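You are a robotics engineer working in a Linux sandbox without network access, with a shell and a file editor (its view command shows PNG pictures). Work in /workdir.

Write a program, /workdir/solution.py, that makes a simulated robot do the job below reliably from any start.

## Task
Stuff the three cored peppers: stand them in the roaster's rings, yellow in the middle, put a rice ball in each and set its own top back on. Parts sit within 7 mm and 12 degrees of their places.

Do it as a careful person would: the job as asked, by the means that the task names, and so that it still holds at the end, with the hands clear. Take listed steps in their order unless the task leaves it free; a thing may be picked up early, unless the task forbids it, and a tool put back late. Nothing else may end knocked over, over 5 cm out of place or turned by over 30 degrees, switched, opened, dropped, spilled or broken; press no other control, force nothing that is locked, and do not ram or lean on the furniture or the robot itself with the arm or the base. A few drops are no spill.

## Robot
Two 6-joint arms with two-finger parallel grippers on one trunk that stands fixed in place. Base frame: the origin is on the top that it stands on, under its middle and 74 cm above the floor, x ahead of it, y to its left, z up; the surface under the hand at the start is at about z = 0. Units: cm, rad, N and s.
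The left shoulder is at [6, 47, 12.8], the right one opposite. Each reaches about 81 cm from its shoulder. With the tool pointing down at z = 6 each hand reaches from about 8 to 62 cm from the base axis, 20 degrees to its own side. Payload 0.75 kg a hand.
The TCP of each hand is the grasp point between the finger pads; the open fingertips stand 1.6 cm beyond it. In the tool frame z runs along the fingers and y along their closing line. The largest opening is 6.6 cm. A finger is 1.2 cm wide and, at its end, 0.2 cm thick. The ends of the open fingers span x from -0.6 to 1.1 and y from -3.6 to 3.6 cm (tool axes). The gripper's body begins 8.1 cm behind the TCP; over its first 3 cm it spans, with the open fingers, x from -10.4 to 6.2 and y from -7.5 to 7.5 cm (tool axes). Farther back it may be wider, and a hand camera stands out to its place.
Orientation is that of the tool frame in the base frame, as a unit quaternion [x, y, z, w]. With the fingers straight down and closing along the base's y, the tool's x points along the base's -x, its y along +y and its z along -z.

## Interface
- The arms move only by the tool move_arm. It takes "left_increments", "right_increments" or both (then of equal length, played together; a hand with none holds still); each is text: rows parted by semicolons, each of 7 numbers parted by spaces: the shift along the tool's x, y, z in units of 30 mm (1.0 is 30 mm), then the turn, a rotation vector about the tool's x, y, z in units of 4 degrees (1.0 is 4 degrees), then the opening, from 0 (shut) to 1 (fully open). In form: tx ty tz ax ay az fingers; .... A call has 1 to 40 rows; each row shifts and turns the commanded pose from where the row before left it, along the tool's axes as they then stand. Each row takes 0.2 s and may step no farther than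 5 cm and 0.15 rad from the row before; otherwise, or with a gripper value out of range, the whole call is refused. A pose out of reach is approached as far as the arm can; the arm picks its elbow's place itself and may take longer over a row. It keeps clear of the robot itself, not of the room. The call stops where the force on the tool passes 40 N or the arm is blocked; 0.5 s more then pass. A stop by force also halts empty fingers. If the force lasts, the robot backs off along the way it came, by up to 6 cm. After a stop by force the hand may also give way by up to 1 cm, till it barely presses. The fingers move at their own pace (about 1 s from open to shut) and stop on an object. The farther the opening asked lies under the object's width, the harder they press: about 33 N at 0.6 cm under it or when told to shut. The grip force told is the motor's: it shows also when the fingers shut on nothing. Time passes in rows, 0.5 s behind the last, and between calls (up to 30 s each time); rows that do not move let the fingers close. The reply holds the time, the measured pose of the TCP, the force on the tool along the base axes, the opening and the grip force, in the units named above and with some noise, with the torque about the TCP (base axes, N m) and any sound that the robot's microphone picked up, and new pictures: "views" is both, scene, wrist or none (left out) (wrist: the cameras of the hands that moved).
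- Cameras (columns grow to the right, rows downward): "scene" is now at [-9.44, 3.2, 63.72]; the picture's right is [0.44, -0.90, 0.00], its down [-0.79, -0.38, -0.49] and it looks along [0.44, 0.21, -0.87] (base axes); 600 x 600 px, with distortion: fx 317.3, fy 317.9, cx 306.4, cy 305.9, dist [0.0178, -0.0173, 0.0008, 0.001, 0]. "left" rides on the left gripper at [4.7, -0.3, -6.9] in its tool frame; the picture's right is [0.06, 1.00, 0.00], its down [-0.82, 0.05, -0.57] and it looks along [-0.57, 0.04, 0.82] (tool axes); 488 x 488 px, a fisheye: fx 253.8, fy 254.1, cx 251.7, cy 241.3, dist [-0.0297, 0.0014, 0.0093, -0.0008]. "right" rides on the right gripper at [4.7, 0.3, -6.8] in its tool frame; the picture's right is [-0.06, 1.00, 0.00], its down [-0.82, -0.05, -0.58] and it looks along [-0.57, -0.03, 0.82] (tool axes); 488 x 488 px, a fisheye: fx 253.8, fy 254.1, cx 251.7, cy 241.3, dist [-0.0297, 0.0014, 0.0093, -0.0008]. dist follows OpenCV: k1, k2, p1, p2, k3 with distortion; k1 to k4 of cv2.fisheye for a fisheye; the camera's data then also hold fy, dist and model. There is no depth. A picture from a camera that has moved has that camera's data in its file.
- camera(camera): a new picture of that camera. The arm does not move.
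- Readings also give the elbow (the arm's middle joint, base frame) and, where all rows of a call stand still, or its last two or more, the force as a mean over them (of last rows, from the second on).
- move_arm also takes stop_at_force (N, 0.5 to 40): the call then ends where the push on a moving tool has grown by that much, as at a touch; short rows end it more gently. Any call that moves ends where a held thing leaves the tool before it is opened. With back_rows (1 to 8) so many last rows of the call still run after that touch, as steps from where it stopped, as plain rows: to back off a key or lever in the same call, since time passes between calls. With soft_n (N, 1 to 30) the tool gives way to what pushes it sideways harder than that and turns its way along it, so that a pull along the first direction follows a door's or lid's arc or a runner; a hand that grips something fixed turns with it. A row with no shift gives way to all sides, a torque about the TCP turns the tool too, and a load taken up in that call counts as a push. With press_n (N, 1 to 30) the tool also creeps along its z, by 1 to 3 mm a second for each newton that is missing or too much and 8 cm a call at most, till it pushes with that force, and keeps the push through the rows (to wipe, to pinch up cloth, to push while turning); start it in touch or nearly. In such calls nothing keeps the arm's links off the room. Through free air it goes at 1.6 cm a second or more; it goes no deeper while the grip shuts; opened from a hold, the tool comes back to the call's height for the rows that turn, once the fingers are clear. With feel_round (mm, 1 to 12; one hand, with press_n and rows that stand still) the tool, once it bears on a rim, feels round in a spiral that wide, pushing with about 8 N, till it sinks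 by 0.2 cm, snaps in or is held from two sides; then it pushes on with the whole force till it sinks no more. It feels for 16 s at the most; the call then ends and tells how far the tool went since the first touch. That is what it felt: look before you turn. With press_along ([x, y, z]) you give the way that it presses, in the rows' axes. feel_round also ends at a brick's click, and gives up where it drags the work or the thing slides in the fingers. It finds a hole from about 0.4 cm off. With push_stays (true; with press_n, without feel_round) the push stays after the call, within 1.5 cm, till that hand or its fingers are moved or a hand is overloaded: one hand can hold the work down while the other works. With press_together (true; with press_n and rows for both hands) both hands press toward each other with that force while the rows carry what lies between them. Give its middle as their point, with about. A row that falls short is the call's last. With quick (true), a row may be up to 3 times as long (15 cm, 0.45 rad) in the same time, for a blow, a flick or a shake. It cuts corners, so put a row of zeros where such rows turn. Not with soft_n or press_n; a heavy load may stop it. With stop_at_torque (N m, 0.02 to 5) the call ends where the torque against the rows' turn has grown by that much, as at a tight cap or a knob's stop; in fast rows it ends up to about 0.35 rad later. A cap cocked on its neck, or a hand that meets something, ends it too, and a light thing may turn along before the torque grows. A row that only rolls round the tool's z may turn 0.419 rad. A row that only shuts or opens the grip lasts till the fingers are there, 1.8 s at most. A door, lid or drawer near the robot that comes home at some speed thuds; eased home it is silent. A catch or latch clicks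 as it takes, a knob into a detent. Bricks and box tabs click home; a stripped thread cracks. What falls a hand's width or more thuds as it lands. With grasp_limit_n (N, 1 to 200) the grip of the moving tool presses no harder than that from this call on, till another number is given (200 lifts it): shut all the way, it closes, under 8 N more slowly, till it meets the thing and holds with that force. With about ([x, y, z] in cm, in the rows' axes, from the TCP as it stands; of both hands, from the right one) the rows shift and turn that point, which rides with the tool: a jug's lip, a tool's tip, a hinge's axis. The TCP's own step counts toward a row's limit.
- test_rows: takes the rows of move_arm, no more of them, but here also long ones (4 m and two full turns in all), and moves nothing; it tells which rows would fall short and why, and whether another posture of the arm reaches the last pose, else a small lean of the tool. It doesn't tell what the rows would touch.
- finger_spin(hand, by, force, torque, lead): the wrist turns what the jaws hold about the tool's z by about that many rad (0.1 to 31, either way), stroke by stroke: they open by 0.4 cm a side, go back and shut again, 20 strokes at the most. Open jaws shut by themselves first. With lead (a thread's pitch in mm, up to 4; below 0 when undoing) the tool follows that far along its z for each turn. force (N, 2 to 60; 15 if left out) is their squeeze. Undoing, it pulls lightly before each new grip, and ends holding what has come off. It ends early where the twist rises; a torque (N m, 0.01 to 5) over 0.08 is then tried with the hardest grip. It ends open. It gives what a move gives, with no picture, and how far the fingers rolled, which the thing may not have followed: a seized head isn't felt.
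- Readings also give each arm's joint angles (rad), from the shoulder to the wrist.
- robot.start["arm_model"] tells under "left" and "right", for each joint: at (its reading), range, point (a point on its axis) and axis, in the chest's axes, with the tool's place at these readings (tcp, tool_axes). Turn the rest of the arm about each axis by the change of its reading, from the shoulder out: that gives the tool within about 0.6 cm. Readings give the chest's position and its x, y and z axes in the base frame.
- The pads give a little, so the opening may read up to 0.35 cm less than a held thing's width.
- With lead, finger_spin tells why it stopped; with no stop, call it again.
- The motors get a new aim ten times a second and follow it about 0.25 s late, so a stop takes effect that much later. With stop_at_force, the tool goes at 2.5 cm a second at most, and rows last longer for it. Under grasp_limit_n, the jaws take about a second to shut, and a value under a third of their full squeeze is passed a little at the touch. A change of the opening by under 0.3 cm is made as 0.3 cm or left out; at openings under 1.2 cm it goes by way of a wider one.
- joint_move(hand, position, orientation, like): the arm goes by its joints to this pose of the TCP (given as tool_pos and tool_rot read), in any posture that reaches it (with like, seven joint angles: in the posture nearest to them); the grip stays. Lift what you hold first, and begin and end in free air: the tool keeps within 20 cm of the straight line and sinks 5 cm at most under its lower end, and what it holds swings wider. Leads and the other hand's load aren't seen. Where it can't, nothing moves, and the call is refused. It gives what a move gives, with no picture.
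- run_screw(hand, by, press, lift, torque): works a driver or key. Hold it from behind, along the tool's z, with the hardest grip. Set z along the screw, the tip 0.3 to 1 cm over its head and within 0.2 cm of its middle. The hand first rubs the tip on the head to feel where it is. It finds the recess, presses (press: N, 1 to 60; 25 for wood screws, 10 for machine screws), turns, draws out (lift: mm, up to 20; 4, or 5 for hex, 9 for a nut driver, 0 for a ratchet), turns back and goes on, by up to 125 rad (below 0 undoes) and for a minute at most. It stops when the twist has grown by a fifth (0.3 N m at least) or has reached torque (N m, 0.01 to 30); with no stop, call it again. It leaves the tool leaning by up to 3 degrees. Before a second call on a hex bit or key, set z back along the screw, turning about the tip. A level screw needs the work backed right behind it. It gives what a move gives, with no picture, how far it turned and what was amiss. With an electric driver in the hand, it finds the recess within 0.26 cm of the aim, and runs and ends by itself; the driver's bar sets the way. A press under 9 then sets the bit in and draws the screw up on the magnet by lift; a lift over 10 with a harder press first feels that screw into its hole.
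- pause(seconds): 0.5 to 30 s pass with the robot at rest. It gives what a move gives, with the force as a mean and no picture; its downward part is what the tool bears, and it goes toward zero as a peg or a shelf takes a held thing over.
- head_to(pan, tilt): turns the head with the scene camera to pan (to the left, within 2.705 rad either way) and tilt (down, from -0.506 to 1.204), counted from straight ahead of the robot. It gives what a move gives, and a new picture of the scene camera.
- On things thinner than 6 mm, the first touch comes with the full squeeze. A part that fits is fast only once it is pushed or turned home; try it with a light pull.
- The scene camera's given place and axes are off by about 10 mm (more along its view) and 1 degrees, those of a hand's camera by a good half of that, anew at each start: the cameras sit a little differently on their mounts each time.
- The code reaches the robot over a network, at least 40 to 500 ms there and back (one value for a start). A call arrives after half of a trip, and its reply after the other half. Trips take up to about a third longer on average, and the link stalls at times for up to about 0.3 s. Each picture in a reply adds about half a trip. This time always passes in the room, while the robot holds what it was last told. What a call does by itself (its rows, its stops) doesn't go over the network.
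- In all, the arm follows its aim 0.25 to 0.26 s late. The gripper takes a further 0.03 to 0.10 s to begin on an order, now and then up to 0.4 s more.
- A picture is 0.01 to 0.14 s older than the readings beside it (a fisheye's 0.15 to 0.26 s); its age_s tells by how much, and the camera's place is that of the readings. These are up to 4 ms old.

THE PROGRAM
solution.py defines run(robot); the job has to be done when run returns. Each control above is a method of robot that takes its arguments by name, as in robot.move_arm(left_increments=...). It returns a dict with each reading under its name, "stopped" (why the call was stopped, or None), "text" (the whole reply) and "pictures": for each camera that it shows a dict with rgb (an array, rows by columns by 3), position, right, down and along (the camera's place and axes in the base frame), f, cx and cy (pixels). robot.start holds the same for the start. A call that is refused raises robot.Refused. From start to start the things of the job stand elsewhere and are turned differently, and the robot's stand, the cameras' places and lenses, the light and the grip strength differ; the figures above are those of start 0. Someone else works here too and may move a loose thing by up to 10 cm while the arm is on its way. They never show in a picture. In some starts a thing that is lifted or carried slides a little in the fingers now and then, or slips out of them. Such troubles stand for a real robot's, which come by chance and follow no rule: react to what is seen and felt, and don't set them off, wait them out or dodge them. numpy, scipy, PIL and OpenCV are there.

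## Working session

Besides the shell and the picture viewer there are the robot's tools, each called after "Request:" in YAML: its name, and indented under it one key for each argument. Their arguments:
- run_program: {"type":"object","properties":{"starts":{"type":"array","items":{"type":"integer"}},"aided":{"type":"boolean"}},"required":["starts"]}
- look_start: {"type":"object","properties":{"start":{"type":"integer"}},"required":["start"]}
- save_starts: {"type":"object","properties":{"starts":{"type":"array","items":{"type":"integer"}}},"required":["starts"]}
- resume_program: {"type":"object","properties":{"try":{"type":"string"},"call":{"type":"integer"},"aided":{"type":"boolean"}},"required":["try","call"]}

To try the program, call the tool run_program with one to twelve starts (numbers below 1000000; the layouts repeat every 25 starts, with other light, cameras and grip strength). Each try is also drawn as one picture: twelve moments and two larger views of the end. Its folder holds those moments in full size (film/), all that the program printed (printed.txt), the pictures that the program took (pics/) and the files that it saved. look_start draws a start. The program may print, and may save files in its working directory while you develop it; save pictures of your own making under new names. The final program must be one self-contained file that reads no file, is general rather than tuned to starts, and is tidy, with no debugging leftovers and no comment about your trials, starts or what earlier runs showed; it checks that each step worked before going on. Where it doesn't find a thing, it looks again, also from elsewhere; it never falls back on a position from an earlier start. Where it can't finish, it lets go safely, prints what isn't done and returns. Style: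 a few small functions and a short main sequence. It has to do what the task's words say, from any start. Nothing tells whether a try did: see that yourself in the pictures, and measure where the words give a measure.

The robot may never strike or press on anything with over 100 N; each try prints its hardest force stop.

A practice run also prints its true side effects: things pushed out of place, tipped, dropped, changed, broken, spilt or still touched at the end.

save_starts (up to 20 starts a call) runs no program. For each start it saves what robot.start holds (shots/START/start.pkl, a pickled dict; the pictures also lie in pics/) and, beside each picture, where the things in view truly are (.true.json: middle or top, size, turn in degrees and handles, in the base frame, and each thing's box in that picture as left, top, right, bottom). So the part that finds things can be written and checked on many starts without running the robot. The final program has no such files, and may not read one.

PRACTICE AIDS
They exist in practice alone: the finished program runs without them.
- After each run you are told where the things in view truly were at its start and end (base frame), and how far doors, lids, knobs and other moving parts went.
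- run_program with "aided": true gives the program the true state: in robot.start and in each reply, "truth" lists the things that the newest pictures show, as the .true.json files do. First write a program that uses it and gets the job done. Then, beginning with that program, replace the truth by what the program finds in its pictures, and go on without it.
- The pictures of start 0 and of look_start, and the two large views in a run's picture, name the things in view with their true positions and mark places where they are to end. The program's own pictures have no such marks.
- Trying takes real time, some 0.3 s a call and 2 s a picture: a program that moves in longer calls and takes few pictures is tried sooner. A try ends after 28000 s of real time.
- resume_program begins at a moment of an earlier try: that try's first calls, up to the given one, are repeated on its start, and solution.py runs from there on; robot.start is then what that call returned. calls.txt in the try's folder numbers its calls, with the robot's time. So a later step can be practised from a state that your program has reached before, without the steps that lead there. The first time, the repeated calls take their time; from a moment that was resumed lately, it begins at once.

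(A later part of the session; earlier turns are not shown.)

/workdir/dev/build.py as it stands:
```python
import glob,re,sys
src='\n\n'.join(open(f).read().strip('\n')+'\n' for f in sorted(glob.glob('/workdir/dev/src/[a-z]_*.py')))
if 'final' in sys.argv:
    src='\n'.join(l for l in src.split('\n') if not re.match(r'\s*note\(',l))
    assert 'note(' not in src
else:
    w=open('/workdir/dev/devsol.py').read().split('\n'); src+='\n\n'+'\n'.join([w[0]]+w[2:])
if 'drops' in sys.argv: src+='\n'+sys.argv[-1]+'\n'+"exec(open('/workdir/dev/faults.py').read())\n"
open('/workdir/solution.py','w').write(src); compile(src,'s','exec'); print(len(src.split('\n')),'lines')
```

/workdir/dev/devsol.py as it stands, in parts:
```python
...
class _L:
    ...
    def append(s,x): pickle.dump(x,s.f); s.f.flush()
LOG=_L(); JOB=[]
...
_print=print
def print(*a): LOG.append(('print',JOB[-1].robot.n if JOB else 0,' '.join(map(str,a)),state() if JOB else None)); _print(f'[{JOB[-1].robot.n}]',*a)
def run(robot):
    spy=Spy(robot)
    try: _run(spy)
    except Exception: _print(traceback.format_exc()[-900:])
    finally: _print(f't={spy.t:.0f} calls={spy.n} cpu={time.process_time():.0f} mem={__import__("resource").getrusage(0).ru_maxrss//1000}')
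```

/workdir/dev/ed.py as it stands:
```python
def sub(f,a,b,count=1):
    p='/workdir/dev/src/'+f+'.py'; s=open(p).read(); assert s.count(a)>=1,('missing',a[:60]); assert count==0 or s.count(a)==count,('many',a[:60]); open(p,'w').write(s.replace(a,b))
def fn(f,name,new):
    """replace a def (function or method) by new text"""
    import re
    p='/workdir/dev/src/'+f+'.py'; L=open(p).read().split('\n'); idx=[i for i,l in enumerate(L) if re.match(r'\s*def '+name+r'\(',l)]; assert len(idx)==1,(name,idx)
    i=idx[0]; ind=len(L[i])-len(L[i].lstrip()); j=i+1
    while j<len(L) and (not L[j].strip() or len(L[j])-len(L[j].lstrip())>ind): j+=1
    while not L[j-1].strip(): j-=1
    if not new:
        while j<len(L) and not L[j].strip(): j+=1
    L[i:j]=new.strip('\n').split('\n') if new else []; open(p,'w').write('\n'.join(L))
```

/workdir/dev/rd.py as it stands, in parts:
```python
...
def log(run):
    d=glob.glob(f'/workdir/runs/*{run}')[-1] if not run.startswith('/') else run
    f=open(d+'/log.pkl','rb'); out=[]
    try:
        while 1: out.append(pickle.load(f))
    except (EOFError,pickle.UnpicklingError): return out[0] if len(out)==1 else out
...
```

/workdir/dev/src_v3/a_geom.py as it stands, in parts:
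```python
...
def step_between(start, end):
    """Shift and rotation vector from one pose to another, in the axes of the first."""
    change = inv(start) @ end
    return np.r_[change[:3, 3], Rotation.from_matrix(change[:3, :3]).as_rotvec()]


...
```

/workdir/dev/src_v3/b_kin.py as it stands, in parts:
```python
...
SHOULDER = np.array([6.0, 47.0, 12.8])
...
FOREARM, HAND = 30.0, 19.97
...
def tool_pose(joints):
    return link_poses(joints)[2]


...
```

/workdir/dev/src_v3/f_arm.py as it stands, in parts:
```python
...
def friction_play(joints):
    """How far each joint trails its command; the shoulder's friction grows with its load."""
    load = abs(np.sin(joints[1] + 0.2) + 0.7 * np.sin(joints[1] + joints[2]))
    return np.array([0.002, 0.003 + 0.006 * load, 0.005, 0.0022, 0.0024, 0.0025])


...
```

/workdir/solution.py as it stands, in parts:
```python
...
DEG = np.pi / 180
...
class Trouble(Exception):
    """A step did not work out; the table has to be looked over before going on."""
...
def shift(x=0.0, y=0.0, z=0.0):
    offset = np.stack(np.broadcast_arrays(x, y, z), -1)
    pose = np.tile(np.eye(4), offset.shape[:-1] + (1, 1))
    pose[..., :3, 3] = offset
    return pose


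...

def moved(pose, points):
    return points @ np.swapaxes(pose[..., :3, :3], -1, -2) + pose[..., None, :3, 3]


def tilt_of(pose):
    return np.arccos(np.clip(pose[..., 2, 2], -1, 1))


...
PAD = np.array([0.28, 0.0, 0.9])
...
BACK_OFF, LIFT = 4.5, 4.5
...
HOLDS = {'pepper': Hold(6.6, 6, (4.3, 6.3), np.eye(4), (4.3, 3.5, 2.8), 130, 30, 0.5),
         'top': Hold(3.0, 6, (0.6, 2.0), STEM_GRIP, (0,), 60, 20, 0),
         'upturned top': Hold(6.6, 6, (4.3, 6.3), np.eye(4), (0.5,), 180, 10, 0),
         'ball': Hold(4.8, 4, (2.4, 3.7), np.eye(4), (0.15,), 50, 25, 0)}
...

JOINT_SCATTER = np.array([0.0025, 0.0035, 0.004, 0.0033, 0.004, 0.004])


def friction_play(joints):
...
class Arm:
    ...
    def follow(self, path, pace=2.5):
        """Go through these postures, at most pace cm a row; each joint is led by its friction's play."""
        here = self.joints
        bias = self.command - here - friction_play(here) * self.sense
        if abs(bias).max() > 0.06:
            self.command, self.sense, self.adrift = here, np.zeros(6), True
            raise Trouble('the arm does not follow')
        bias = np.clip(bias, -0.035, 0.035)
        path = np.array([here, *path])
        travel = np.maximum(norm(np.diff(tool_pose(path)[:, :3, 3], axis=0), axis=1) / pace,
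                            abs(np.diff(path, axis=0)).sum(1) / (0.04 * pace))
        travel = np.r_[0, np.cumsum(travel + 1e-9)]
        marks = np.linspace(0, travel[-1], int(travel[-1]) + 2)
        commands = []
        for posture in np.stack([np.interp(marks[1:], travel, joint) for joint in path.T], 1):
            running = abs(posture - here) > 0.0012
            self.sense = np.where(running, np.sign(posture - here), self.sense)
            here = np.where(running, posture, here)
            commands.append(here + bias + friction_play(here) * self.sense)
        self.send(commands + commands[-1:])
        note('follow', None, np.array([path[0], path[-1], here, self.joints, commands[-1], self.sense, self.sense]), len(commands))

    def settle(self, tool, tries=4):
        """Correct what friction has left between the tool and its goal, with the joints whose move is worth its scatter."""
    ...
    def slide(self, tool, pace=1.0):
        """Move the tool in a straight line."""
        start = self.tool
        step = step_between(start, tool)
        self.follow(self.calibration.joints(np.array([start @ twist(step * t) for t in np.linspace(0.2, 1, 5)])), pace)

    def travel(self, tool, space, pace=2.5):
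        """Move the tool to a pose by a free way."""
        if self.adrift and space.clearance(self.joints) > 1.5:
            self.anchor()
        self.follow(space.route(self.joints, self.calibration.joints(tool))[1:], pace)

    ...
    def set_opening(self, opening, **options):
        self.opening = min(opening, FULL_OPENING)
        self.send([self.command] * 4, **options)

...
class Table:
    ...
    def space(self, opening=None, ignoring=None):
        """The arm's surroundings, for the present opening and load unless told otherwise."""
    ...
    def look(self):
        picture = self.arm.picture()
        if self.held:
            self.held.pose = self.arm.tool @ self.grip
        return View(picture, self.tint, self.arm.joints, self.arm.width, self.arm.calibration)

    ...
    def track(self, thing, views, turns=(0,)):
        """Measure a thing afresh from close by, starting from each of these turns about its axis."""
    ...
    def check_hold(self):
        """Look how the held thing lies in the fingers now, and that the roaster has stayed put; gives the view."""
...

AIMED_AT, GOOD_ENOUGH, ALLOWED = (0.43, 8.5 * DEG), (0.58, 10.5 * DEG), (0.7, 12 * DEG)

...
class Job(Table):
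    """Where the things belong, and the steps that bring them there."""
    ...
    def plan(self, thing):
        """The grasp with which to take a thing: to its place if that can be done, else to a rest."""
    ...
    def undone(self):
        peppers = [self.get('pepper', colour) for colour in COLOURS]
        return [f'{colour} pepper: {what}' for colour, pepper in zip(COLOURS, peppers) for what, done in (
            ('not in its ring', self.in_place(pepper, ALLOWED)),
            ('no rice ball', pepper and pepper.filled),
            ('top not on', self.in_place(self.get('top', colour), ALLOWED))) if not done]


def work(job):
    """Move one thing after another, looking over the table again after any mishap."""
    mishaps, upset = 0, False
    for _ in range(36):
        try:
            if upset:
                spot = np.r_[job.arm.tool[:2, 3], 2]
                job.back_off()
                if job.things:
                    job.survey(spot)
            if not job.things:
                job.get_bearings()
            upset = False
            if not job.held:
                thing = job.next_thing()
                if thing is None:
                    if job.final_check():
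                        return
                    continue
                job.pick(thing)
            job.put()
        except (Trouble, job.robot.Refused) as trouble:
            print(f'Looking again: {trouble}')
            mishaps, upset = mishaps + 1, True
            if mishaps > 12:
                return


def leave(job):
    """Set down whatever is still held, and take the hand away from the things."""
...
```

```bash
cd /workdir; ls runs/020_start55 runs/020_start55/film | head -40; ls runs | tail -12; cd dev; for s in 55 56; do python rd.py 020_start$s | sed 's/ h[0-9]*([^)]*)//g' | cut -c1-220; done; cat v2.py
```

```text
runs/020_start55:
calls.txt
film
film.png
log.pkl
pics
printed.txt
solution.py

runs/020_start55/film:
00_0s.png
01_34s.png
02_82s.png
03_118s.png
04_158s.png
05_234s.png
06_300s.png
07_430s.png
08_532s.png
09_667s.png
10_884s.png
11_970s.png
019_start38
019_start49
020_start50
020_start51
020_start52
020_start53
020_start54
020_start55
020_start56
020_start57
020_start58
020_start59
 in[0. 0. 0. 0.] in[0. 0. 0. 0.] in[0. 0. 0. 0. 0.] in[0. 0. 0. 0.] in[0. 0. 0. 0. 0.] in[0. 0. 0. 0. 0.]
[42] t=162 yellow pepper cost 1.1#1 tilt 0: t45p(0.9/1 0.75) t48p(0.7/1 0.74) t53r(1.7/0 0.64) PUT62[ 0.5 -1.5 -0.4]/1.0 t68p(1.7/1 0.80)
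[70] t=238 red pepper cost 1.2#1 tilt 0: t72p(1.3/1 0.77) t75p(0.6/1 0.59) t80r(2.5/0 0.64) PUT89[-0.1 -0.4 -2.3]/0.7 t95p(2.2/2 0.71)
[97] t=303 green pepper cost 1.1#1 tilt 2: t99p(1.0/1 0.89) t105p(0.5/2 0.87) t111r(1.2/0 0.60) PUT116[-0.3 -0.3  0.7]/0.3 t122p(1.9/0 0.85)
[124] t=371 rice ball cost 3.8#1 tilt 20: t126b(0.8/0 0.76) t132b(1.0/0 0.73) t137p(0.5/1 0.62) W139(70,0.46) W142(67,0.41) PUT144[ 0.8  0.  -0.7]/0.4 in[0.9 0.9]
[152] t=434 rice ball cost 4.3#1 tilt 20: t154b(1.3/0 0.79) t159b(1.4/0 0.74) t166p(0.6/1 0.63) PUT171[ 0.5  0.6 -2.4]/0.4 in[0.9 1. ]
[179] t=495 rice ball cost 5.5#1 tilt 30: t181b(1.4/0 0.77) t189b(0.8/0 0.78) t194p(0.6/1 0.82) PUT199[ 0.4 -1.2 -2. ]/0.5 in[0.5 1. ]
[207] t=564 yellow top cost 1.3#1 tilt 28: t209t(1.1/0 0.90) t213t(1.0/1 0.88) t218p(0.5/1 0.82) PUT224[-1.3  1.2 -1. ]/0.6 t232t(2.6/3 0.83)
[234] t=638 red top cost 0.2#1 tilt 2: t237t(0.8/0 0.84) t240t(0.8/2 0.78) t248p(0.3/1 0.79) W250(60,0.45) W253(53,0.45) PUT254[ 0.6  0.2 -0.5]/0.7 t262t(0.8/4 0.78)
[264] t=723 green top cost 1.6#1 tilt 23: t267t(0.0/0 0.00)
[267] Looking again: the green top is not where it was c284r(1.8/0 0.69) c284t(0.3/0 0.80) c284t(0.4/0 0.81) c284t(0.0/0 0.00) c284t(0.0/0 0.00) in[] in[] in[0.4] c284p(0.3/0 0.84) in[] in[] in[0.4]
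[286] t=798 green top cost 1.3#1 tilt 22: t289t(0.7/0 0.93) t293t(0.2/0 0.89) t299p(0.6/1 0.92) PUT304[-0.1 -1.1 -0.7]/0.6 t312t(4.3/2 0.84)
[316] Looking again: the arm does not follow c333r(0.3/0 0.65) c333t(0.1/0 0.80) c333t(0.4/0 0.78) c333t(0.0/0 0.82) in[] in[] in[] in[] in[] in[] c339r(0.4/0 0.69) c339t(0.1/1 0.75) c339t(0.2/0 0.80) c339t(0.1/0 0.82) i
[344] Done.
 in[0. 0. 0.] in[] in[0.] in[0. 0. 0.] in[0.] in[]
[42] t=159 red pepper cost 8.3#1 tilt 11: t45p(1.3/19 0.85) t52p(0.6/9 0.74)
[57] Looking again: the arm does not follow
[59] Looking again: the arm does not follow
[61] Looking again: the arm does not follow c75t(0.5/0 0.90) c75b(0.3/0 0.84) in[] in[0.] in[] c75p(0.8/0 0.92) in[] in[0.] in[] PUT85[1.3 0.6 0.9]/0.6 t91p(13.2/28 0.79)
[93] t=301 red pepper cost 4.5#1 tilt 30: t96p(1.8/4 0.81) t101p(0.5/0 0.69) t107r(0.8/0 0.84) PUT114[ 0.8  0.1 -1.1]/0.3 t120p(3.7/1 0.81)
[122] t=380 yellow pepper cost 1.1#1 tilt 1: t125p(0.7/0 0.88) t130p(0.3/2 0.78) t137r(0.6/0 0.63) PUT144[1.3 0.1 0.3]/0.6 t150p(2.1/2 0.74)
[152] t=448 green pepper cost 1.1#1 tilt 0: t155p(1.2/1 0.86) t158p(0.7/0 0.87) t164r(0.5/0 0.60) PUT170[-0.4  0.9  0.5]/0.7 t176p(1.7/1 0.81)
[178] t=514 rice ball cost 3.1#1 tilt 0: t181b(1.6/0 0.78) t187b(0.6/0 0.71) t192p(0.7/1 0.87) PUT201[ 0.3 -0.3  1.4]/0.1 in[0.9 0.7]
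[209] t=576 rice ball cost 3.2#1 tilt 10: t212b(1.4/0 0.83) t217b(1.0/0 0.76) t222p(0.9/1 0.76) W224(90,0.48) W227(75,0.49) PUT228[-1.1  0.3 -2.3]/0.3 in[0.9 1. ]
[236] t=634 rice ball cost 3.2#1 tilt 10: t238b(0.6/0 0.85) t241b(0.1/0 0.76) t246p(1.2/1 0.77) PUT253[-0.4 -0.6 -0. ]/0.3 in[0.7 0.9]
[261] t=690 yellow top cost 0.3#1 tilt 2: t264t(1.5/1 0.88) t267t(0.7/2 0.87) W271(6,0.44) t273p(1.1/3 0.82) PUT279[-0.4  0.4 -2.2]/0.4 t287t(1.2/1 0.70)
[289] t=763 red top cost 0.2#1 tilt 2: t291t(1.4/1 0.89) t299t(0.5/1 0.87) t304p(1.2/2 0.89) PUT310[-0.9  0.2 -1. ]/0.8 t318t(1.5/4 0.78)
[320] t=834 green top cost 1.9#1 tilt 19: t323t(1.1/0 0.89) t328t(0.3/1 0.90) W331(15,0.00) t334p(1.4/1 0.87) PUT342[ 1.3 -0.6 -2. ]/0.4 t350t(1.8/4 0.75) c356r(0.8/0 0.74) c356t(0.3/0 0.81) c356t(0.4/0 0.77) c356t(0.4/0
[361] Done.
from rd import *
L=log(sys.argv[1]); lo,hi=int(sys.argv[2]),int(sys.argv[3])
for l in L:
    if l[0]=='call' and lo<=l[1]<=hi:
        r=l[4]; print(l[1],l[2],l[3],'pos',r.get('left_tool_pos'),'w',r.get('left_grip_width'),'F',r.get('left_ft_force'),'q',np.round(jo(r),2) if 'left_joint angles' in r else '',r.get('stopped') or '',{k:v for k,v in r.items() if 'reach' in k or 'short' in k or 'sound' in k or 'hear' in k} or '')
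```

View /workdir/runs/020_start53/film.png

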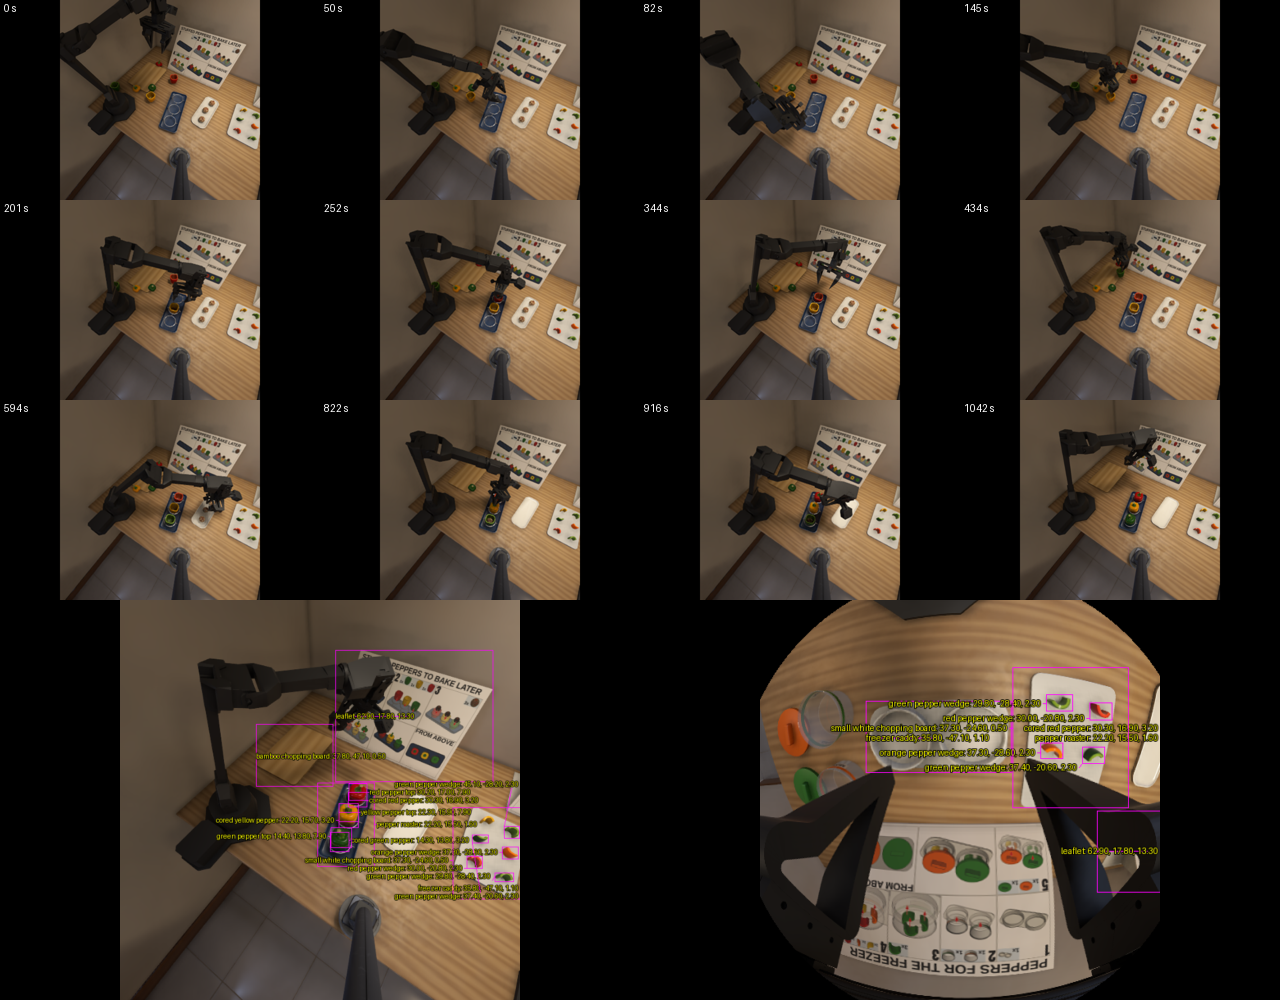

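```bash
cd /workdir/dev; python v2.py 020_start56 52 66 | cut -c1-230; python v2.py 020_start55 309 322 | cut -c1-230; python - <<'E'
from rd import *
np.set_printoptions(precision=3)
for run,lo,hi in (('020_start56',54,66),('020_start55',311,320)):
    for l in log(run):
        if l[0]=='follow' and lo<=l[1]<=hi: print(l[1],l[3],'from',l[2][0],'goal',l[2][1],'got',l[2][3],'cmd-got',l[2][4]-l[2][3])
E
```

```text
52 move_arm {'views': 'wrist'} pos [58.27, 43.61, 3.89] w 6.6 F [-4.6, 0.8, -1.6] q [ 0.14  0.96  0.68 -0.2   1.79  0.3 ]  
53 move_arm {} pos [58.25, 43.37, 3.35] w 6.6 F [-10.6, 2.3, -1.3] q [ 0.18  1.05  0.57 -0.32  1.88  0.37]  
54 move_arm {} pos [58.26, 43.54, 3.4] w 6.6 F [-6.8, 0.8, 1.2] q [ 0.18  1.06  0.56 -0.34  1.89  0.36]  
55 move_arm {'grasp_limit_n': 6} pos [58.26, 43.53, 3.38] w 5.65 F [-4.5, 1.1, 0.2] q [ 0.18  1.06  0.56 -0.34  1.89  0.36]  
56 move_arm {} pos [58.37, 43.5, 7.59] w 5.65 F [-4.9, 0.9, 0.1] q [ 0.19  1.13  0.28 -0.37  2.09  0.28]  
57 move_arm {'views': 'wrist'} pos [58.37, 43.5, 7.59] w 5.65 F [-5.3, 1.0, -0.2] q [ 0.19  1.13  0.28 -0.37  2.09  0.28]  
58 move_arm {} pos [58.38, 43.49, 7.59] w 5.65 F [-4.5, 0.2, -0.1] q [ 0.19  1.13  0.28 -0.37  2.09  0.28]  
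59 move_arm {} pos [57.46, 43.78, 11.24] w 5.65 F [6.4, -1.8, -1.0] q [ 0.19  1.06  0.29 -0.39  2.14  0.24]  
60 move_arm {} pos [57.46, 43.77, 11.27] w 5.65 F [7.0, -0.4, -0.9] q [ 0.19  1.06  0.29 -0.39  2.14  0.24]  
61 move_arm {} pos [56.24, 44.06, 16.09] w 5.65 F [-0.5, 0.0, -2.2] q [ 0.19  0.96  0.31 -0.41  2.2   0.2 ]  
62 move_arm {} pos [56.23, 44.06, 16.14] w 5.65 F [6.5, -1.0, -0.8] q [ 0.19  0.96  0.31 -0.41  2.2   0.2 ]  
63 move_arm {} pos [57.45, 38.13, 21.42] w 5.65 F [-7.4, 2.1, -3.5] q [ 0.28  0.55  0.84 -0.3   1.66  0.19]  
64 move_arm {'views': 'wrist'} pos [57.47, 38.13, 21.43] w 5.65 F [-7.3, 2.6, -3.3] q [ 0.28  0.55  0.84 -0.3   1.66  0.19]  
65 move_arm {} pos [56.96, 48.0, 21.39] w 5.65 F [8.9, 1.3, 2.0] q [-0.17  0.44  1.04  0.38  1.53 -0.72]  
66 move_arm {'views': 'wrist'} pos [56.95, 47.99, 21.4] w 5.65 F [8.8, 2.1, 1.8] q [-0.17  0.44  1.04  0.38  1.53 -0.72]  
309 move_arm {} pos [44.71, 11.09, 15.17] w 6.53 F [0.6, 0.3, 1.6] q [ 0.5   0.58  1.13  0.71  1.46 -1.71]  
310 move_arm {'views': 'wrist'} pos [44.71, 11.1, 15.14] w 6.53 F [0.9, 0.0, 2.3] q [ 0.5   0.58  1.13  0.71  1.46 -1.71]  
311 move_arm {} pos [34.71, 5.22, 11.28] w 6.53 F [-0.3, -0.1, 1.8] q [ 1.24  0.56  1.31 -0.76  1.39 -1.7 ]  
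312 move_arm {'views': 'wrist'} pos [34.71, 5.22, 11.24] w 6.53 F [0.0, 0.3, 1.5] q [ 1.24  0.56  1.31 -0.76  1.39 -1.7 ]  
313 move_arm {} pos [31.06, 7.12, 12.27] w 6.53 F [-2.0, 7.0, -0.7] q [ 1.3   0.75  1.03 -0.78  1.88 -1.97]  
314 move_arm {'views': 'wrist'} pos [31.06, 7.11, 12.26] w 6.53 F [-1.4, 5.8, -1.0] q [ 1.3   0.75  1.03 -0.78  1.89 -1.97]  
315 move_arm {} pos [45.62, 18.62, 17.38] w 6.53 F [-0.1, 0.0, 0.8] q [ 0.41  0.74  0.76  0.6   1.99 -2.1 ]  
316 move_arm {'views': 'wrist'} pos [45.61, 18.62, 17.35] w 6.53 F [-0.5, -0.3, 1.8] q [ 0.41  0.74  0.76  0.6   1.99 -2.1 ]  
317 move_arm {} pos [45.6, 18.64, 17.32] w 6.53 F [-0.7, 0.4, 1.8] q [ 0.41  0.74  0.76  0.6   1.99 -2.1 ]  
318 move_arm {} pos [45.59, 18.65, 17.29] w 6.53 F [-1.0, -0.1, 1.0] q [ 0.41  0.74  0.76  0.6   1.99 -2.1 ]  
319 move_arm {} pos [45.61, 18.65, 17.25] w 6.53 F [-1.6, 0.4, 0.8] q [ 0.41  0.74  0.76  0.6   1.99 -2.1 ]  
320 joint_move {'hand': 'left', 'position': [45.60293804062748, 18.627138097745682, 17.231613739996554], 'orientation': [0.9150302612613027, 0.2270631616124764, -0.3161800787831573, 0.10579271900889503], 'like': [0.407, 0.745, 0.0
321 move_arm {} pos [48.59, 19.99, 19.79] w 6.53 F [-0.9, 0.6, -2.7] q [ 0.5   0.63  0.74  0.18  1.84 -2.09]  
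322 move_arm {'views': 'wrist'} pos [48.59, 19.99, 19.84] w 6.53 F [-0.4, 0.1, -2.8] q [ 0.5   0.63  0.74  0.18  1.84 -2.09]  
54 1 from [ 0.185  1.051  0.569 -0.325  1.88   0.368] goal [ 0.185  1.051  0.562 -0.332  1.885  0.359] got [ 0.185  1.058  0.557 -0.335  1.888  0.361] cmd-got [ 0.001 -0.029  0.024  0.    -0.014  0.004]
56 12 from [ 0.185  1.058  0.557 -0.335  1.888  0.361] goal [ 0.184  1.08   0.363 -0.362  2.047  0.291] got [ 0.187  1.126  0.284 -0.368  2.087  0.278] cmd-got [-0.001 -0.068  0.102  0.007 -0.054  0.016]
59 10 from [ 0.187  1.126  0.283 -0.368  2.089  0.278] goal [ 0.186  1.1    0.191 -0.398  2.196  0.221] got [ 0.187  1.061  0.291 -0.389  2.145  0.237] cmd-got [ 0.     0.026 -0.104 -0.012  0.052 -0.019]
61 11 from [ 0.187  1.059  0.291 -0.389  2.145  0.239] goal [ 0.186  1.038  0.191 -0.426  2.254  0.175] got [ 0.187  0.965  0.311 -0.407  2.196  0.202] cmd-got [ 0.     0.062 -0.125 -0.021  0.06  -0.032]
63 28 from [ 0.187  0.963  0.311 -0.407  2.196  0.202] goal [ 0.276  0.552  0.871 -0.294  1.639  0.188] got [ 0.284  0.553  0.843 -0.302  1.663  0.19 ] cmd-got [-0.01   0.012  0.023  0.011 -0.026 -0.004]
65 25 from [ 0.284  0.553  0.841 -0.302  1.663  0.19 ] goal [-0.153  0.457  1.017  0.365  1.549 -0.72 ] got [-0.166  0.445  1.044  0.379  1.534 -0.719] cmd-got [ 0.003  0.001  0.008 -0.003 -0.011 -0.005]
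311 35 from [ 0.501  0.581  1.133  0.707  1.459 -1.707] goal [ 1.236  0.561  1.32  -0.766  1.383 -1.726] got [ 1.239  0.564  1.312 -0.759  1.388 -1.705] cmd-got [-0.007  0.001 -0.019  0.     0.005 -0.013]
313 14 from [ 1.239  0.565  1.312 -0.759  1.388 -1.705] goal [ 1.298  0.753  1.03  -0.789  1.891 -1.977] got [ 1.297  0.752  1.035 -0.778  1.885 -1.974] cmd-got [-0.006  0.002 -0.034 -0.011  0.015 -0.017]
315 37 from [ 1.297  0.754  1.035 -0.778  1.887 -1.974] goal [ 0.409  0.766  0.726  0.63   2.002 -2.06 ] got [ 0.407  0.744  0.759  0.604  1.986 -2.098] cmd-got [-0.008  0.023 -0.057  0.02   0.028  0.021]
```

```bash
cd /workdir/dev; cat > z6.py <<'E'
from rd import *
for run in sys.argv[1:]:
    R=[]
    for l in log(run):
        if l[0]=='follow':
            got,cmd=l[2][3],l[2][4]; b=cmd-got-friction_play(got)*l[2][5]
            A,B=tool_pose(got),tool_pose(got+b); w=lambda T:(T@[0,0,-HAND,1])[:3]-SHOULDER
            R.append((l[1],norm(w(B))-norm(w(A)),*(B-A)[:3,3],norm(step_between(A,B)[3:]),abs(b).max(),norm((B-A)[:3,3])))
    R=np.array(R); print(run,'max',R[:,-3:].max(0),'radial by fifth',[round(float(np.median(x[:,1])),2) for x in np.array_split(R,5)],'xyz last',np.median(R[-20:,2:5],0))
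E
python z6.py 020_start5{0,1,2,3,4,5,6,7,8,9} 2>&1
```

```text
020_start50 max [0.04 0.03 2.1 ] radial by fifth [0.22, 0.22, 0.27, 0.22, 0.19] xyz last [ 0.27 -0.08  0.94]
020_start51 max [0.05 0.04 2.22] radial by fifth [0.11, 0.06, -0.11, -0.06, -0.02] xyz last [0.07 0.08 0.79]
020_start52 max [0.04 0.03 1.88] radial by fifth [0.11, 0.1, 0.07, 0.05, 0.09] xyz last [ 0.14 -0.31  0.56]
020_start53 max [0.04 0.03 2.07] radial by fifth [0.18, 0.1, 0.06, 0.12, 0.12] xyz last [ 0.   -0.14  0.85]
020_start54 max [0.04 0.04 1.98] radial by fifth [0.11, 0.12, 0.08, 0.04, 0.09] xyz last [0.2  0.08 0.74]
020_start55 max [0.05 0.06 2.74] radial by fifth [0.28, 0.38, 0.32, 0.41, 0.35] xyz last [ 0.38 -0.07  1.24]
020_start56 max [0.04 0.12 2.1 ] radial by fifth [-0.01, 0.11, 0.03, 0.11, 0.04] xyz last [ 0.06 -0.11  0.74]
020_start57 max [0.04 0.03 1.95] radial by fifth [0.19, 0.2, 0.06, 0.0, -0.01] xyz last [ 0.03 -0.06  0.8 ]
020_start58 max [0.04 0.03 2.56] radial by fifth [0.11, 0.28, 0.16, 0.22, 0.22] xyz last [ 0.22 -0.13  0.76]
020_start59 max [0.04 0.04 2.07] radial by fifth [0.09, 0.05, 0.07, 0.1, 0.12] xyz last [ 0.03 -0.24  0.7 ]
```

```bash
cd /workdir/dev; for s in 52 53 54 58; do python rd.py 020_start$s 0 200 | sed 's/ W[0-9]*([^)]*)//g; s/ in\[[^]]*\]//g' | cut -c1-250 | grep -v "rice ball cost"; done; python v2.py 020_start52 62 69 | cut -c1-150;  python v2.py 020_start53 97 100 | cut -c1-150;  python v2.py 020_start53 169 172 | cut -c1-150
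```

```text
[29] t=97 yellow pepper cost 1.4#1 tilt 11: t32p(0.1/1 0.82) t36p(0.3/1 0.76) h40(0.4/0 0.72) h42(0.1/1 0.70) t42r(0.5/0 0.74) h44(0.4/0 0.69) h44(0.8/1 0.66) h44(1.1/2 0.69) h44(1.8/3 0.68) h44(10.9/3 0.67) h46(0.2/1 0.68) h46(0.6/1 0.66) h46(0.5/2 
[55] t=163 red pepper cost 1.1#1 tilt 2: t58p(0.6/1 0.73) t65p(0.8/2 0.70)
[68] STOP stopped in row 9 (left hand): the held thing left the tool; the commanded pose is now the measured one
[68] Looking again: the arm stopped: stopped in row 9 (left hand): the held thing left the tool; the commanded pose is now the measured one c84r(0.3/0 0.72) c84t(0.4/0 0.90) c84b(0.1/0 0.87) c84b(0.1/0 0.67) c84p(0.1/0 0.88) c84p(0.3/0 0.87) c84p(0.0
[86] t=233 green pepper cost 3.0#1 tilt 30: t89p(0.8/1 0.89) t93p(1.0/1 0.91) h98(0.5/0 0.89) h101(1.1/1 0.82) t101r(0.6/0 0.72) h103(0.7/0 0.36) h103(0.7/0 0.36) h103(4.5/2 0.81) h106(0.7/0 0.83) PUT107[ 1.   0.2 -1.8]/0.6 t113p(1.5/1 0.89)
[115] t=304 red pepper cost 1.2#1 tilt 1: t117p(0.0/0 0.00)
[117] Looking again: the red pepper is not where it was c133r(1.2/0 0.62) c133t(0.2/0 0.92) c133t(0.3/0 0.79) c133t(0.3/0 0.89) c133b(0.1/0 0.75) c133b(0.1/0 0.81) c133p(1.2/0 0.91) c133p(0.3/0 0.92) c133p(0.2/0 0.02) c133p(3.4/1 0.03)
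[135] t=367 red pepper cost 1.1#1 tilt 1: t138p(0.9/1 0.88) t143p(0.8/1 0.64) h146(1.0/1 0.56) h146(1.0/1 0.56) h146(2.3/2 0.63) h146(2.3/2 0.63) h146(10.7/2 0.63) h148(1.9/7 0.68) h148(1.9/7 0.64) h148(2.4/8 0.75) t148r(1.6/0 0.64) h150(0.7/1 0.65) 

[35] t=134 yellow pepper cost 1.1#1 tilt 0: t38p(1.1/0 0.84) t41p(0.4/1 0.75) h44(0.4/0 0.74) h46(0.9/1 0.73) t46r(1.0/0 0.69) h48(0.7/1 0.67) h48(0.5/1 0.71) h50(1.3/1 0.74) PUT51[ 0.4 -1.1 -0.2]/0.8 t57p(1.9/1 0.80)
[59] t=201 red pepper cost 1.0#1 tilt 1: t61p(0.6/0 0.81) t65p(0.8/1 0.76) h68(0.9/1 0.70) h70(0.7/0 0.63) h70(0.6/0 0.66) h70(1.2/1 0.67) h70(1.3/1 0.67) h70(11.7/0 0.68) t70r(0.4/0 0.63) h72(0.9/1 0.69) h72(0.9/1 0.70) h77(0.5/0 0.69) h77(0.5/0 0.7
[87] t=265 green pepper cost 6.7#1 tilt 24: t90p(0.4/1 0.91) t97p(1.0/1 0.89)
[99] STOP stopped in row 15 (left hand): the held thing left the tool; the commanded pose is now the measured one
[99] Looking again: the arm stopped: stopped in row 15 (left hand): the held thing left the tool; the commanded pose is now the measured one c115r(0.3/0 0.61) c115t(0.2/0 0.89) c115t(0.2/0 0.90) c115b(0.1/0 0.87) c115b(0.0/0 0.84) c115p(0.2/0 0.92) c
[134] t=347 green pepper cost 12.1#18 tilt 34: t137p(1.2/2 0.90) t140p(0.3/1 0.89) h143(1.3/2 0.75) h146(1.2/1 0.69) h146(0.7/1 0.56) h146(1.6/6 0.85) h150(2.3/1 0.67) h150(1.6/1 0.60) h150(3.3/5 0.89) PUT152[ 0.8 -1.6 -0.6]/0.7 t158p(9.7/3 0.77)
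[160] t=425 green pepper cost 1.0#1 tilt 2: t162p(1.1/2 0.87) t167p(0.6/2 0.86)
[171] STOP stopped in row 9 (left hand): the held thing left the tool; the commanded pose is now the measured one
[171] Looking again: the arm stopped: stopped in row 9 (left hand): the held thing left the tool; the commanded pose is now the measured one c188r(0.4/0 0.71) c188t(0.3/0 0.88) c188t(0.4/0 0.89) c188t(0.4/0 0.88) c188b(0.0/0 0.75) c188b(0.1/0 0.68) c
[190] t=511 green pepper cost 1.1#1 tilt 2: t193p(0.9/1 0.88) t196p(0.7/1 0.86) h199(0.7/1 0.74)

[36] t=129 yellow pepper cost 1.5#1 tilt 10: t39p(0.9/1 0.84) t42p(0.3/1 0.77) h45(0.3/1 0.68) h45(0.3/0 0.69) h45(0.5/1 0.69) h45(0.5/1 0.71) h48(0.6/0 0.63) h48(0.4/0 0.66) h48(2.0/4 0.68) h48(2.4/5 0.68) h48(11.5/7 0.68) t48r(0.8/0 0.64) h50(0.6/0
[63] t=192 red pepper cost 2.5#1 tilt 20: t65p(1.0/1 0.73) t69p(0.5/1 0.65) h72(0.2/0 0.26) h72(0.8/1 0.56) h72(5.6/5 0.71) h75(0.7/0 0.45) h75(0.7/1 0.28) h75(1.2/5 0.49) h75(5.7/18 0.51) h75(13.5/20 0.36) t75r(0.5/0 0.83) h77(0.9/0 0.58) h77(0.9/0 
[88] t=253 red pepper cost 2.1#1 tilt 1: t90p(1.8/1 0.61) t94p(0.7/2 0.62) h97(1.1/1 0.67) h97(1.1/1 0.64) h97(1.5/2 0.69) h97(1.5/3 0.68) h97(13.1/5 0.63) h99(0.7/1 0.57) h99(0.9/1 0.54) h99(0.9/2 0.60) h99(0.7/5 0.54) h99(11.6/5 0.55) t99r(1.0/0 0.
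[115] t=309 green pepper cost 1.1#1 tilt 1: t118p(5.9/3 0.07)
[118] Looking again: the green pepper is not where it was c133r(1.7/0 0.65) c133t(0.3/0 0.89) c133t(0.4/0 0.91) c133b(0.0/0 0.80) c133b(0.1/0 0.79) c133p(0.7/0 0.81) c133p(0.8/1 0.81) c133p(0.2/0 0.01) c133p(5.3/2 0.04)
[135] t=362 green pepper cost 1.1#1 tilt 2: t137p(1.0/2 0.90) t140p(0.5/1 0.87) h143(0.7/1 0.82) h146(0.7/1 0.84) t146r(0.7/0 0.62) h148(0.6/0 0.78) h150(0.4/0 0.86) PUT151[ 0.7 -0.9 -0.1]/0.5 t157p(2.8/2 0.85)

[29] t=100 yellow pepper cost 1.1#1 tilt 0: t31p(0.0/0 0.00)
[31] Looking again: the yellow pepper is not where it was c46r(0.3/0 0.89) c46t(0.4/0 0.89) c46t(0.2/0 0.90) c46t(0.2/0 0.93) c46b(0.2/0 0.86) c46b(0.1/0 0.78) c46b(0.1/0 0.74) c46p(0.0/0 0.00) c46p(9.9/3 0.01)
[48] t=154 red pepper cost 1.3#1 tilt 0: t51p(1.9/0 0.88) t56p(1.2/0 0.75) h61(1.1/1 0.66) h61(0.7/1 0.76) h64(0.9/1 0.70) h64(1.0/1 0.68) h64(1.4/1 0.74) t64r(0.7/0 0.74) h66(0.1/0 0.70) h68(0.5/0 0.70) PUT69[ 0.9  1.1 -0. ]/0.5 t75p(0.3/1 0.84)
[77] t=225 green pepper cost 2.7#1 tilt 22: t80p(0.9/2 0.86) t83p(0.3/0 0.91) h86(0.5/0 0.89) h89(0.8/0 0.80) t89r(0.5/0 0.83) h91(0.8/0 0.83) h93(0.2/0 0.87) PUT94[-0.2 -1.1 -1.8]/1.0 t100p(1.7/1 0.87)
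[102] t=295 yellow pepper cost 1.1#1 tilt 1: t104p(1.0/1 0.79) t107p(1.4/2 0.82) h111(1.0/1 0.76) h113(0.5/0 0.66) h113(0.8/0 0.65) h113(3.4/3 0.65) h113(5.3/5 0.62) h113(9.5/5 0.61) t113r(0.9/0 0.79) h115(0.8/1 0.67) h115(1.0/1 0.66) h115(4.2/4 0.61
62 move_arm {} pos [42.77, 35.33, 5.94] w 6.55 F [-0.8, 0.2, 1.3] q [ 0.33  0.22  1.87 -0.06  1.04 -1.28]  
63 move_arm {} pos [42.85, 35.42, 5.96] w 6.55 F [4.0, -0.5, -2.2] q [ 0.33  0.22  1.87 -0.06  1.03 -1.26]  
64 move_arm {} pos [42.81, 35.27, 5.97] w 6.55 F [3.9, -0.7, -2.1] q [ 0.33  0.22  1.87 -0.05  1.03 -1.28]  
65 move_arm {'views': 'wrist'} pos [42.81, 35.26, 5.98] w 6.55 F [2.8, -1.4, -1.8] q [ 0.33  0.22  1.87 -0.05  1.03 -1.28]  
66 move_arm {} pos [42.84, 35.29, 6.06] w 6.55 F [3.3, -1.4, -0.6] q [ 0.33  0.22  1.87 -0.05  1.03 -1.31]  
67 move_arm {'grasp_limit_n': 6} pos [42.8, 35.36, 6.09] w 5.23 F [1.6, 0.0, 0.1] q [ 0.33  0.21  1.87 -0.06  1.04 -1.32]  
68 move_arm {} pos [42.87, 35.42, 10.49] w 3.67 F [1.1, 0.3, 0.4] q [ 0.33  0.15  1.8  -0.06  1.18 -1.32] stopped in row 9 (left hand): the held thing
69 move_arm {} pos [42.84, 35.34, 10.49] w 0.96 F [0.3, 0.2, 0.2] q [ 0.33  0.15  1.8  -0.05  1.18 -1.32]  
97 move_arm {'views': 'wrist'} pos [16.22, 58.25, 5.12] w 6.6 F [3.0, 0.6, -1.4] q [-0.34 -0.37  2.66 -0.42  1.11  0.44]  
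98 move_arm {'grasp_limit_n': 6} pos [16.24, 58.23, 5.11] w 5.7 F [-0.1, 0.6, 2.8] q [-0.33 -0.37  2.66 -0.42  1.11  0.44]  
99 move_arm {} pos [16.06, 58.21, 9.65] w 4.65 F [1.0, -0.1, -3.0] q [-0.33 -0.5   2.56 -0.39  1.32  0.35] stopped in row 15 (left hand): the held thi
100 move_arm {} pos [16.05, 58.19, 9.65] w 1.66 F [0.1, -1.0, 0.0] q [-0.34 -0.5   2.56 -0.39  1.32  0.35]  
169 move_arm {} pos [42.91, 38.46, 5.94] w 6.58 F [0.6, 0.3, 0.3] q [ 0.25  0.2   1.89 -0.04  1.04 -0.15]  
170 move_arm {'grasp_limit_n': 6} pos [42.88, 38.47, 5.91] w 5.22 F [2.2, -0.1, 5.5] q [ 0.25  0.2   1.89 -0.04  1.04 -0.15]  
171 move_arm {} pos [42.82, 38.53, 10.39] w 4.46 F [0.7, 0.0, -3.3] q [ 0.25  0.14  1.82 -0.04  1.18 -0.15] stopped in row 9 (left hand): the held thi
172 move_arm {} pos [42.84, 38.52, 10.4] w 1.33 F [0.3, -1.0, 0.4] q [ 0.25  0.14  1.82 -0.04  1.18 -0.15]  
```

```bash
cd /workdir/dev; cp -r src src_v4; python - <<'E'
from ed import *
sub('f_arm',"""JOINT_SCATTER = np.array([0.0025, 0.0035, 0.004, 0.0033, 0.004, 0.004])
""","""JOINT_SCATTER = np.array([0.0025, 0.0035, 0.004, 0.0033, 0.004, 0.004])
MOST_SAG = np.array([0.035, 0.045, 0.07, 0.035, 0.045, 0.035])
""")
sub('f_arm',"""        if abs(bias).max() > 0.06:
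""","""        if (abs(bias) > 1.8 * MOST_SAG).any():
""")
sub('f_arm',"""np.clip(bias, -0.035, 0.035)""","""np.clip(bias, -MOST_SAG, MOST_SAG)""")
fn('g_job','pick','''
    def approach(self, thing):
        """Bring the hand before a thing and measure it from there, till that bears the plan out; gives the grasp."""
        for _ in range(3):
            grasp = self.plan(thing)
            planned = thing.pose @ grasp
            self.arm.travel(planned @ shift(z=-BACK_OFF), self.space())
            self.track(thing, [self.look()])
            if gap_between(planned, thing.pose @ grasp, 5) < 0.7:
                break
        return grasp

    def pick(self, thing):
        thing.tries += 1
        thing.way = 'upturned top' if thing.kind == 'top' and tilt_of(thing.pose) > 70 * DEG else thing.kind
        arm, hold = self.arm, HOLDS[thing.way]
        arm.set_opening(hold.opening)
        grasp = self.approach(thing)
        tool = thing.pose @ grasp
        self.spurned.append(tool)
        arm.settle(tool @ shift(z=-BACK_OFF + 1), 2)
        arm.slide(tool)
        arm.settle(tool)
        self.track(thing, [self.look()])
        tool = shift(*((thing.pose @ grasp - tool) @ [*PAD, 1])[:3]) @ tool
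        arm.settle(tool, 2)
        if gap_between(arm.tool, tool, 0) > 0.45:
            raise Trouble(f'the hand does not get to the {thing.name}')
        arm.set_opening(0, grasp_limit_n=hold.force)
        self.held, self.grip = thing, inv(arm.tool) @ thing.pose
        arm.slide(shift(z=LIFT) @ arm.tool)
        self.check_hold()
        self.spurned.pop()
''')
sub('a_geom',"""def moved(pose, points):""","""def gap_between(start, end, lever):
    \"\"\"How far apart two poses are, with their turn counted on a lever of this length.\"\"\"
    return norm(step_between(start, end) * np.repeat([1, lever], 3))


def moved(pose, points):""")
sub('g_job',"AIMED_AT, GOOD_ENOUGH, ALLOWED = (0.43, 8.5 * DEG), (0.58, 10.5 * DEG), (0.7, 12 * DEG)","AIMED_AT, GOOD_ENOUGH, ALLOWED = (0.43, 7.5 * DEG), (0.58, 10 * DEG), (0.7, 12 * DEG)")
fn('g_job','run','''
def run(robot):
    job = Job(robot)
    try:
        robot.joint_move(hand='right', position=RIGHT_HAND_ASIDE, orientation=[0, 1, 0, 0])
        work(job)
    except Exception as error:
        print(f'Stopping: {error!r}')
    leave(job)
    print('Not done: ' + '; '.join(job.undone()) if job.undone() else 'Done.')
''')
sub('g_job',"""def work(job):""","""RIGHT_HAND_ASIDE = [32, -42, 25]


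def work(job):""")
E
python - <<'E'
p='/workdir/dev/devsol.py'; s=open(p).read()
if 'Stopping' not in s:
    s=s.replace("def print(*a): LOG","def print(*a):\n    if str(a[0]).startswith('Stopping'): _print(traceback.format_exc()[-900:])\n    LOG")
    open(p,'w').write(s)
E
python build.py; tail -12 ../solution.py | cut -c1-160
```

```text
1736 lines
def note(tag,thing=None,a=None,b=None):
    if tag=='follow': return LOG.append(('follow',JOB[-1].robot.n,a,b))
    j=JOB[-1]; LOG.append(('note',j.robot.n,tag,j.things.index(thing) if thing in j.things else None,a,b,state(),j.robot.t))
_print=print
def print(*a):
    if str(a[0]).startswith('Stopping'): _print(traceback.format_exc()[-900:])
    LOG.append(('print',JOB[-1].robot.n if JOB else 0,' '.join(map(str,a)),state() if JOB else None)); _print(f'[{JOB[-1].robot.n}]',*a)
def run(robot):
    spy=Spy(robot)
    try: _run(spy)
    except Exception: _print(traceback.format_exc()[-900:])
    finally: _print(f't={spy.t:.0f} calls={spy.n} cpu={time.process_time():.0f} mem={__import__("resource").getrusage(0).ru_maxrss//1000}')
```

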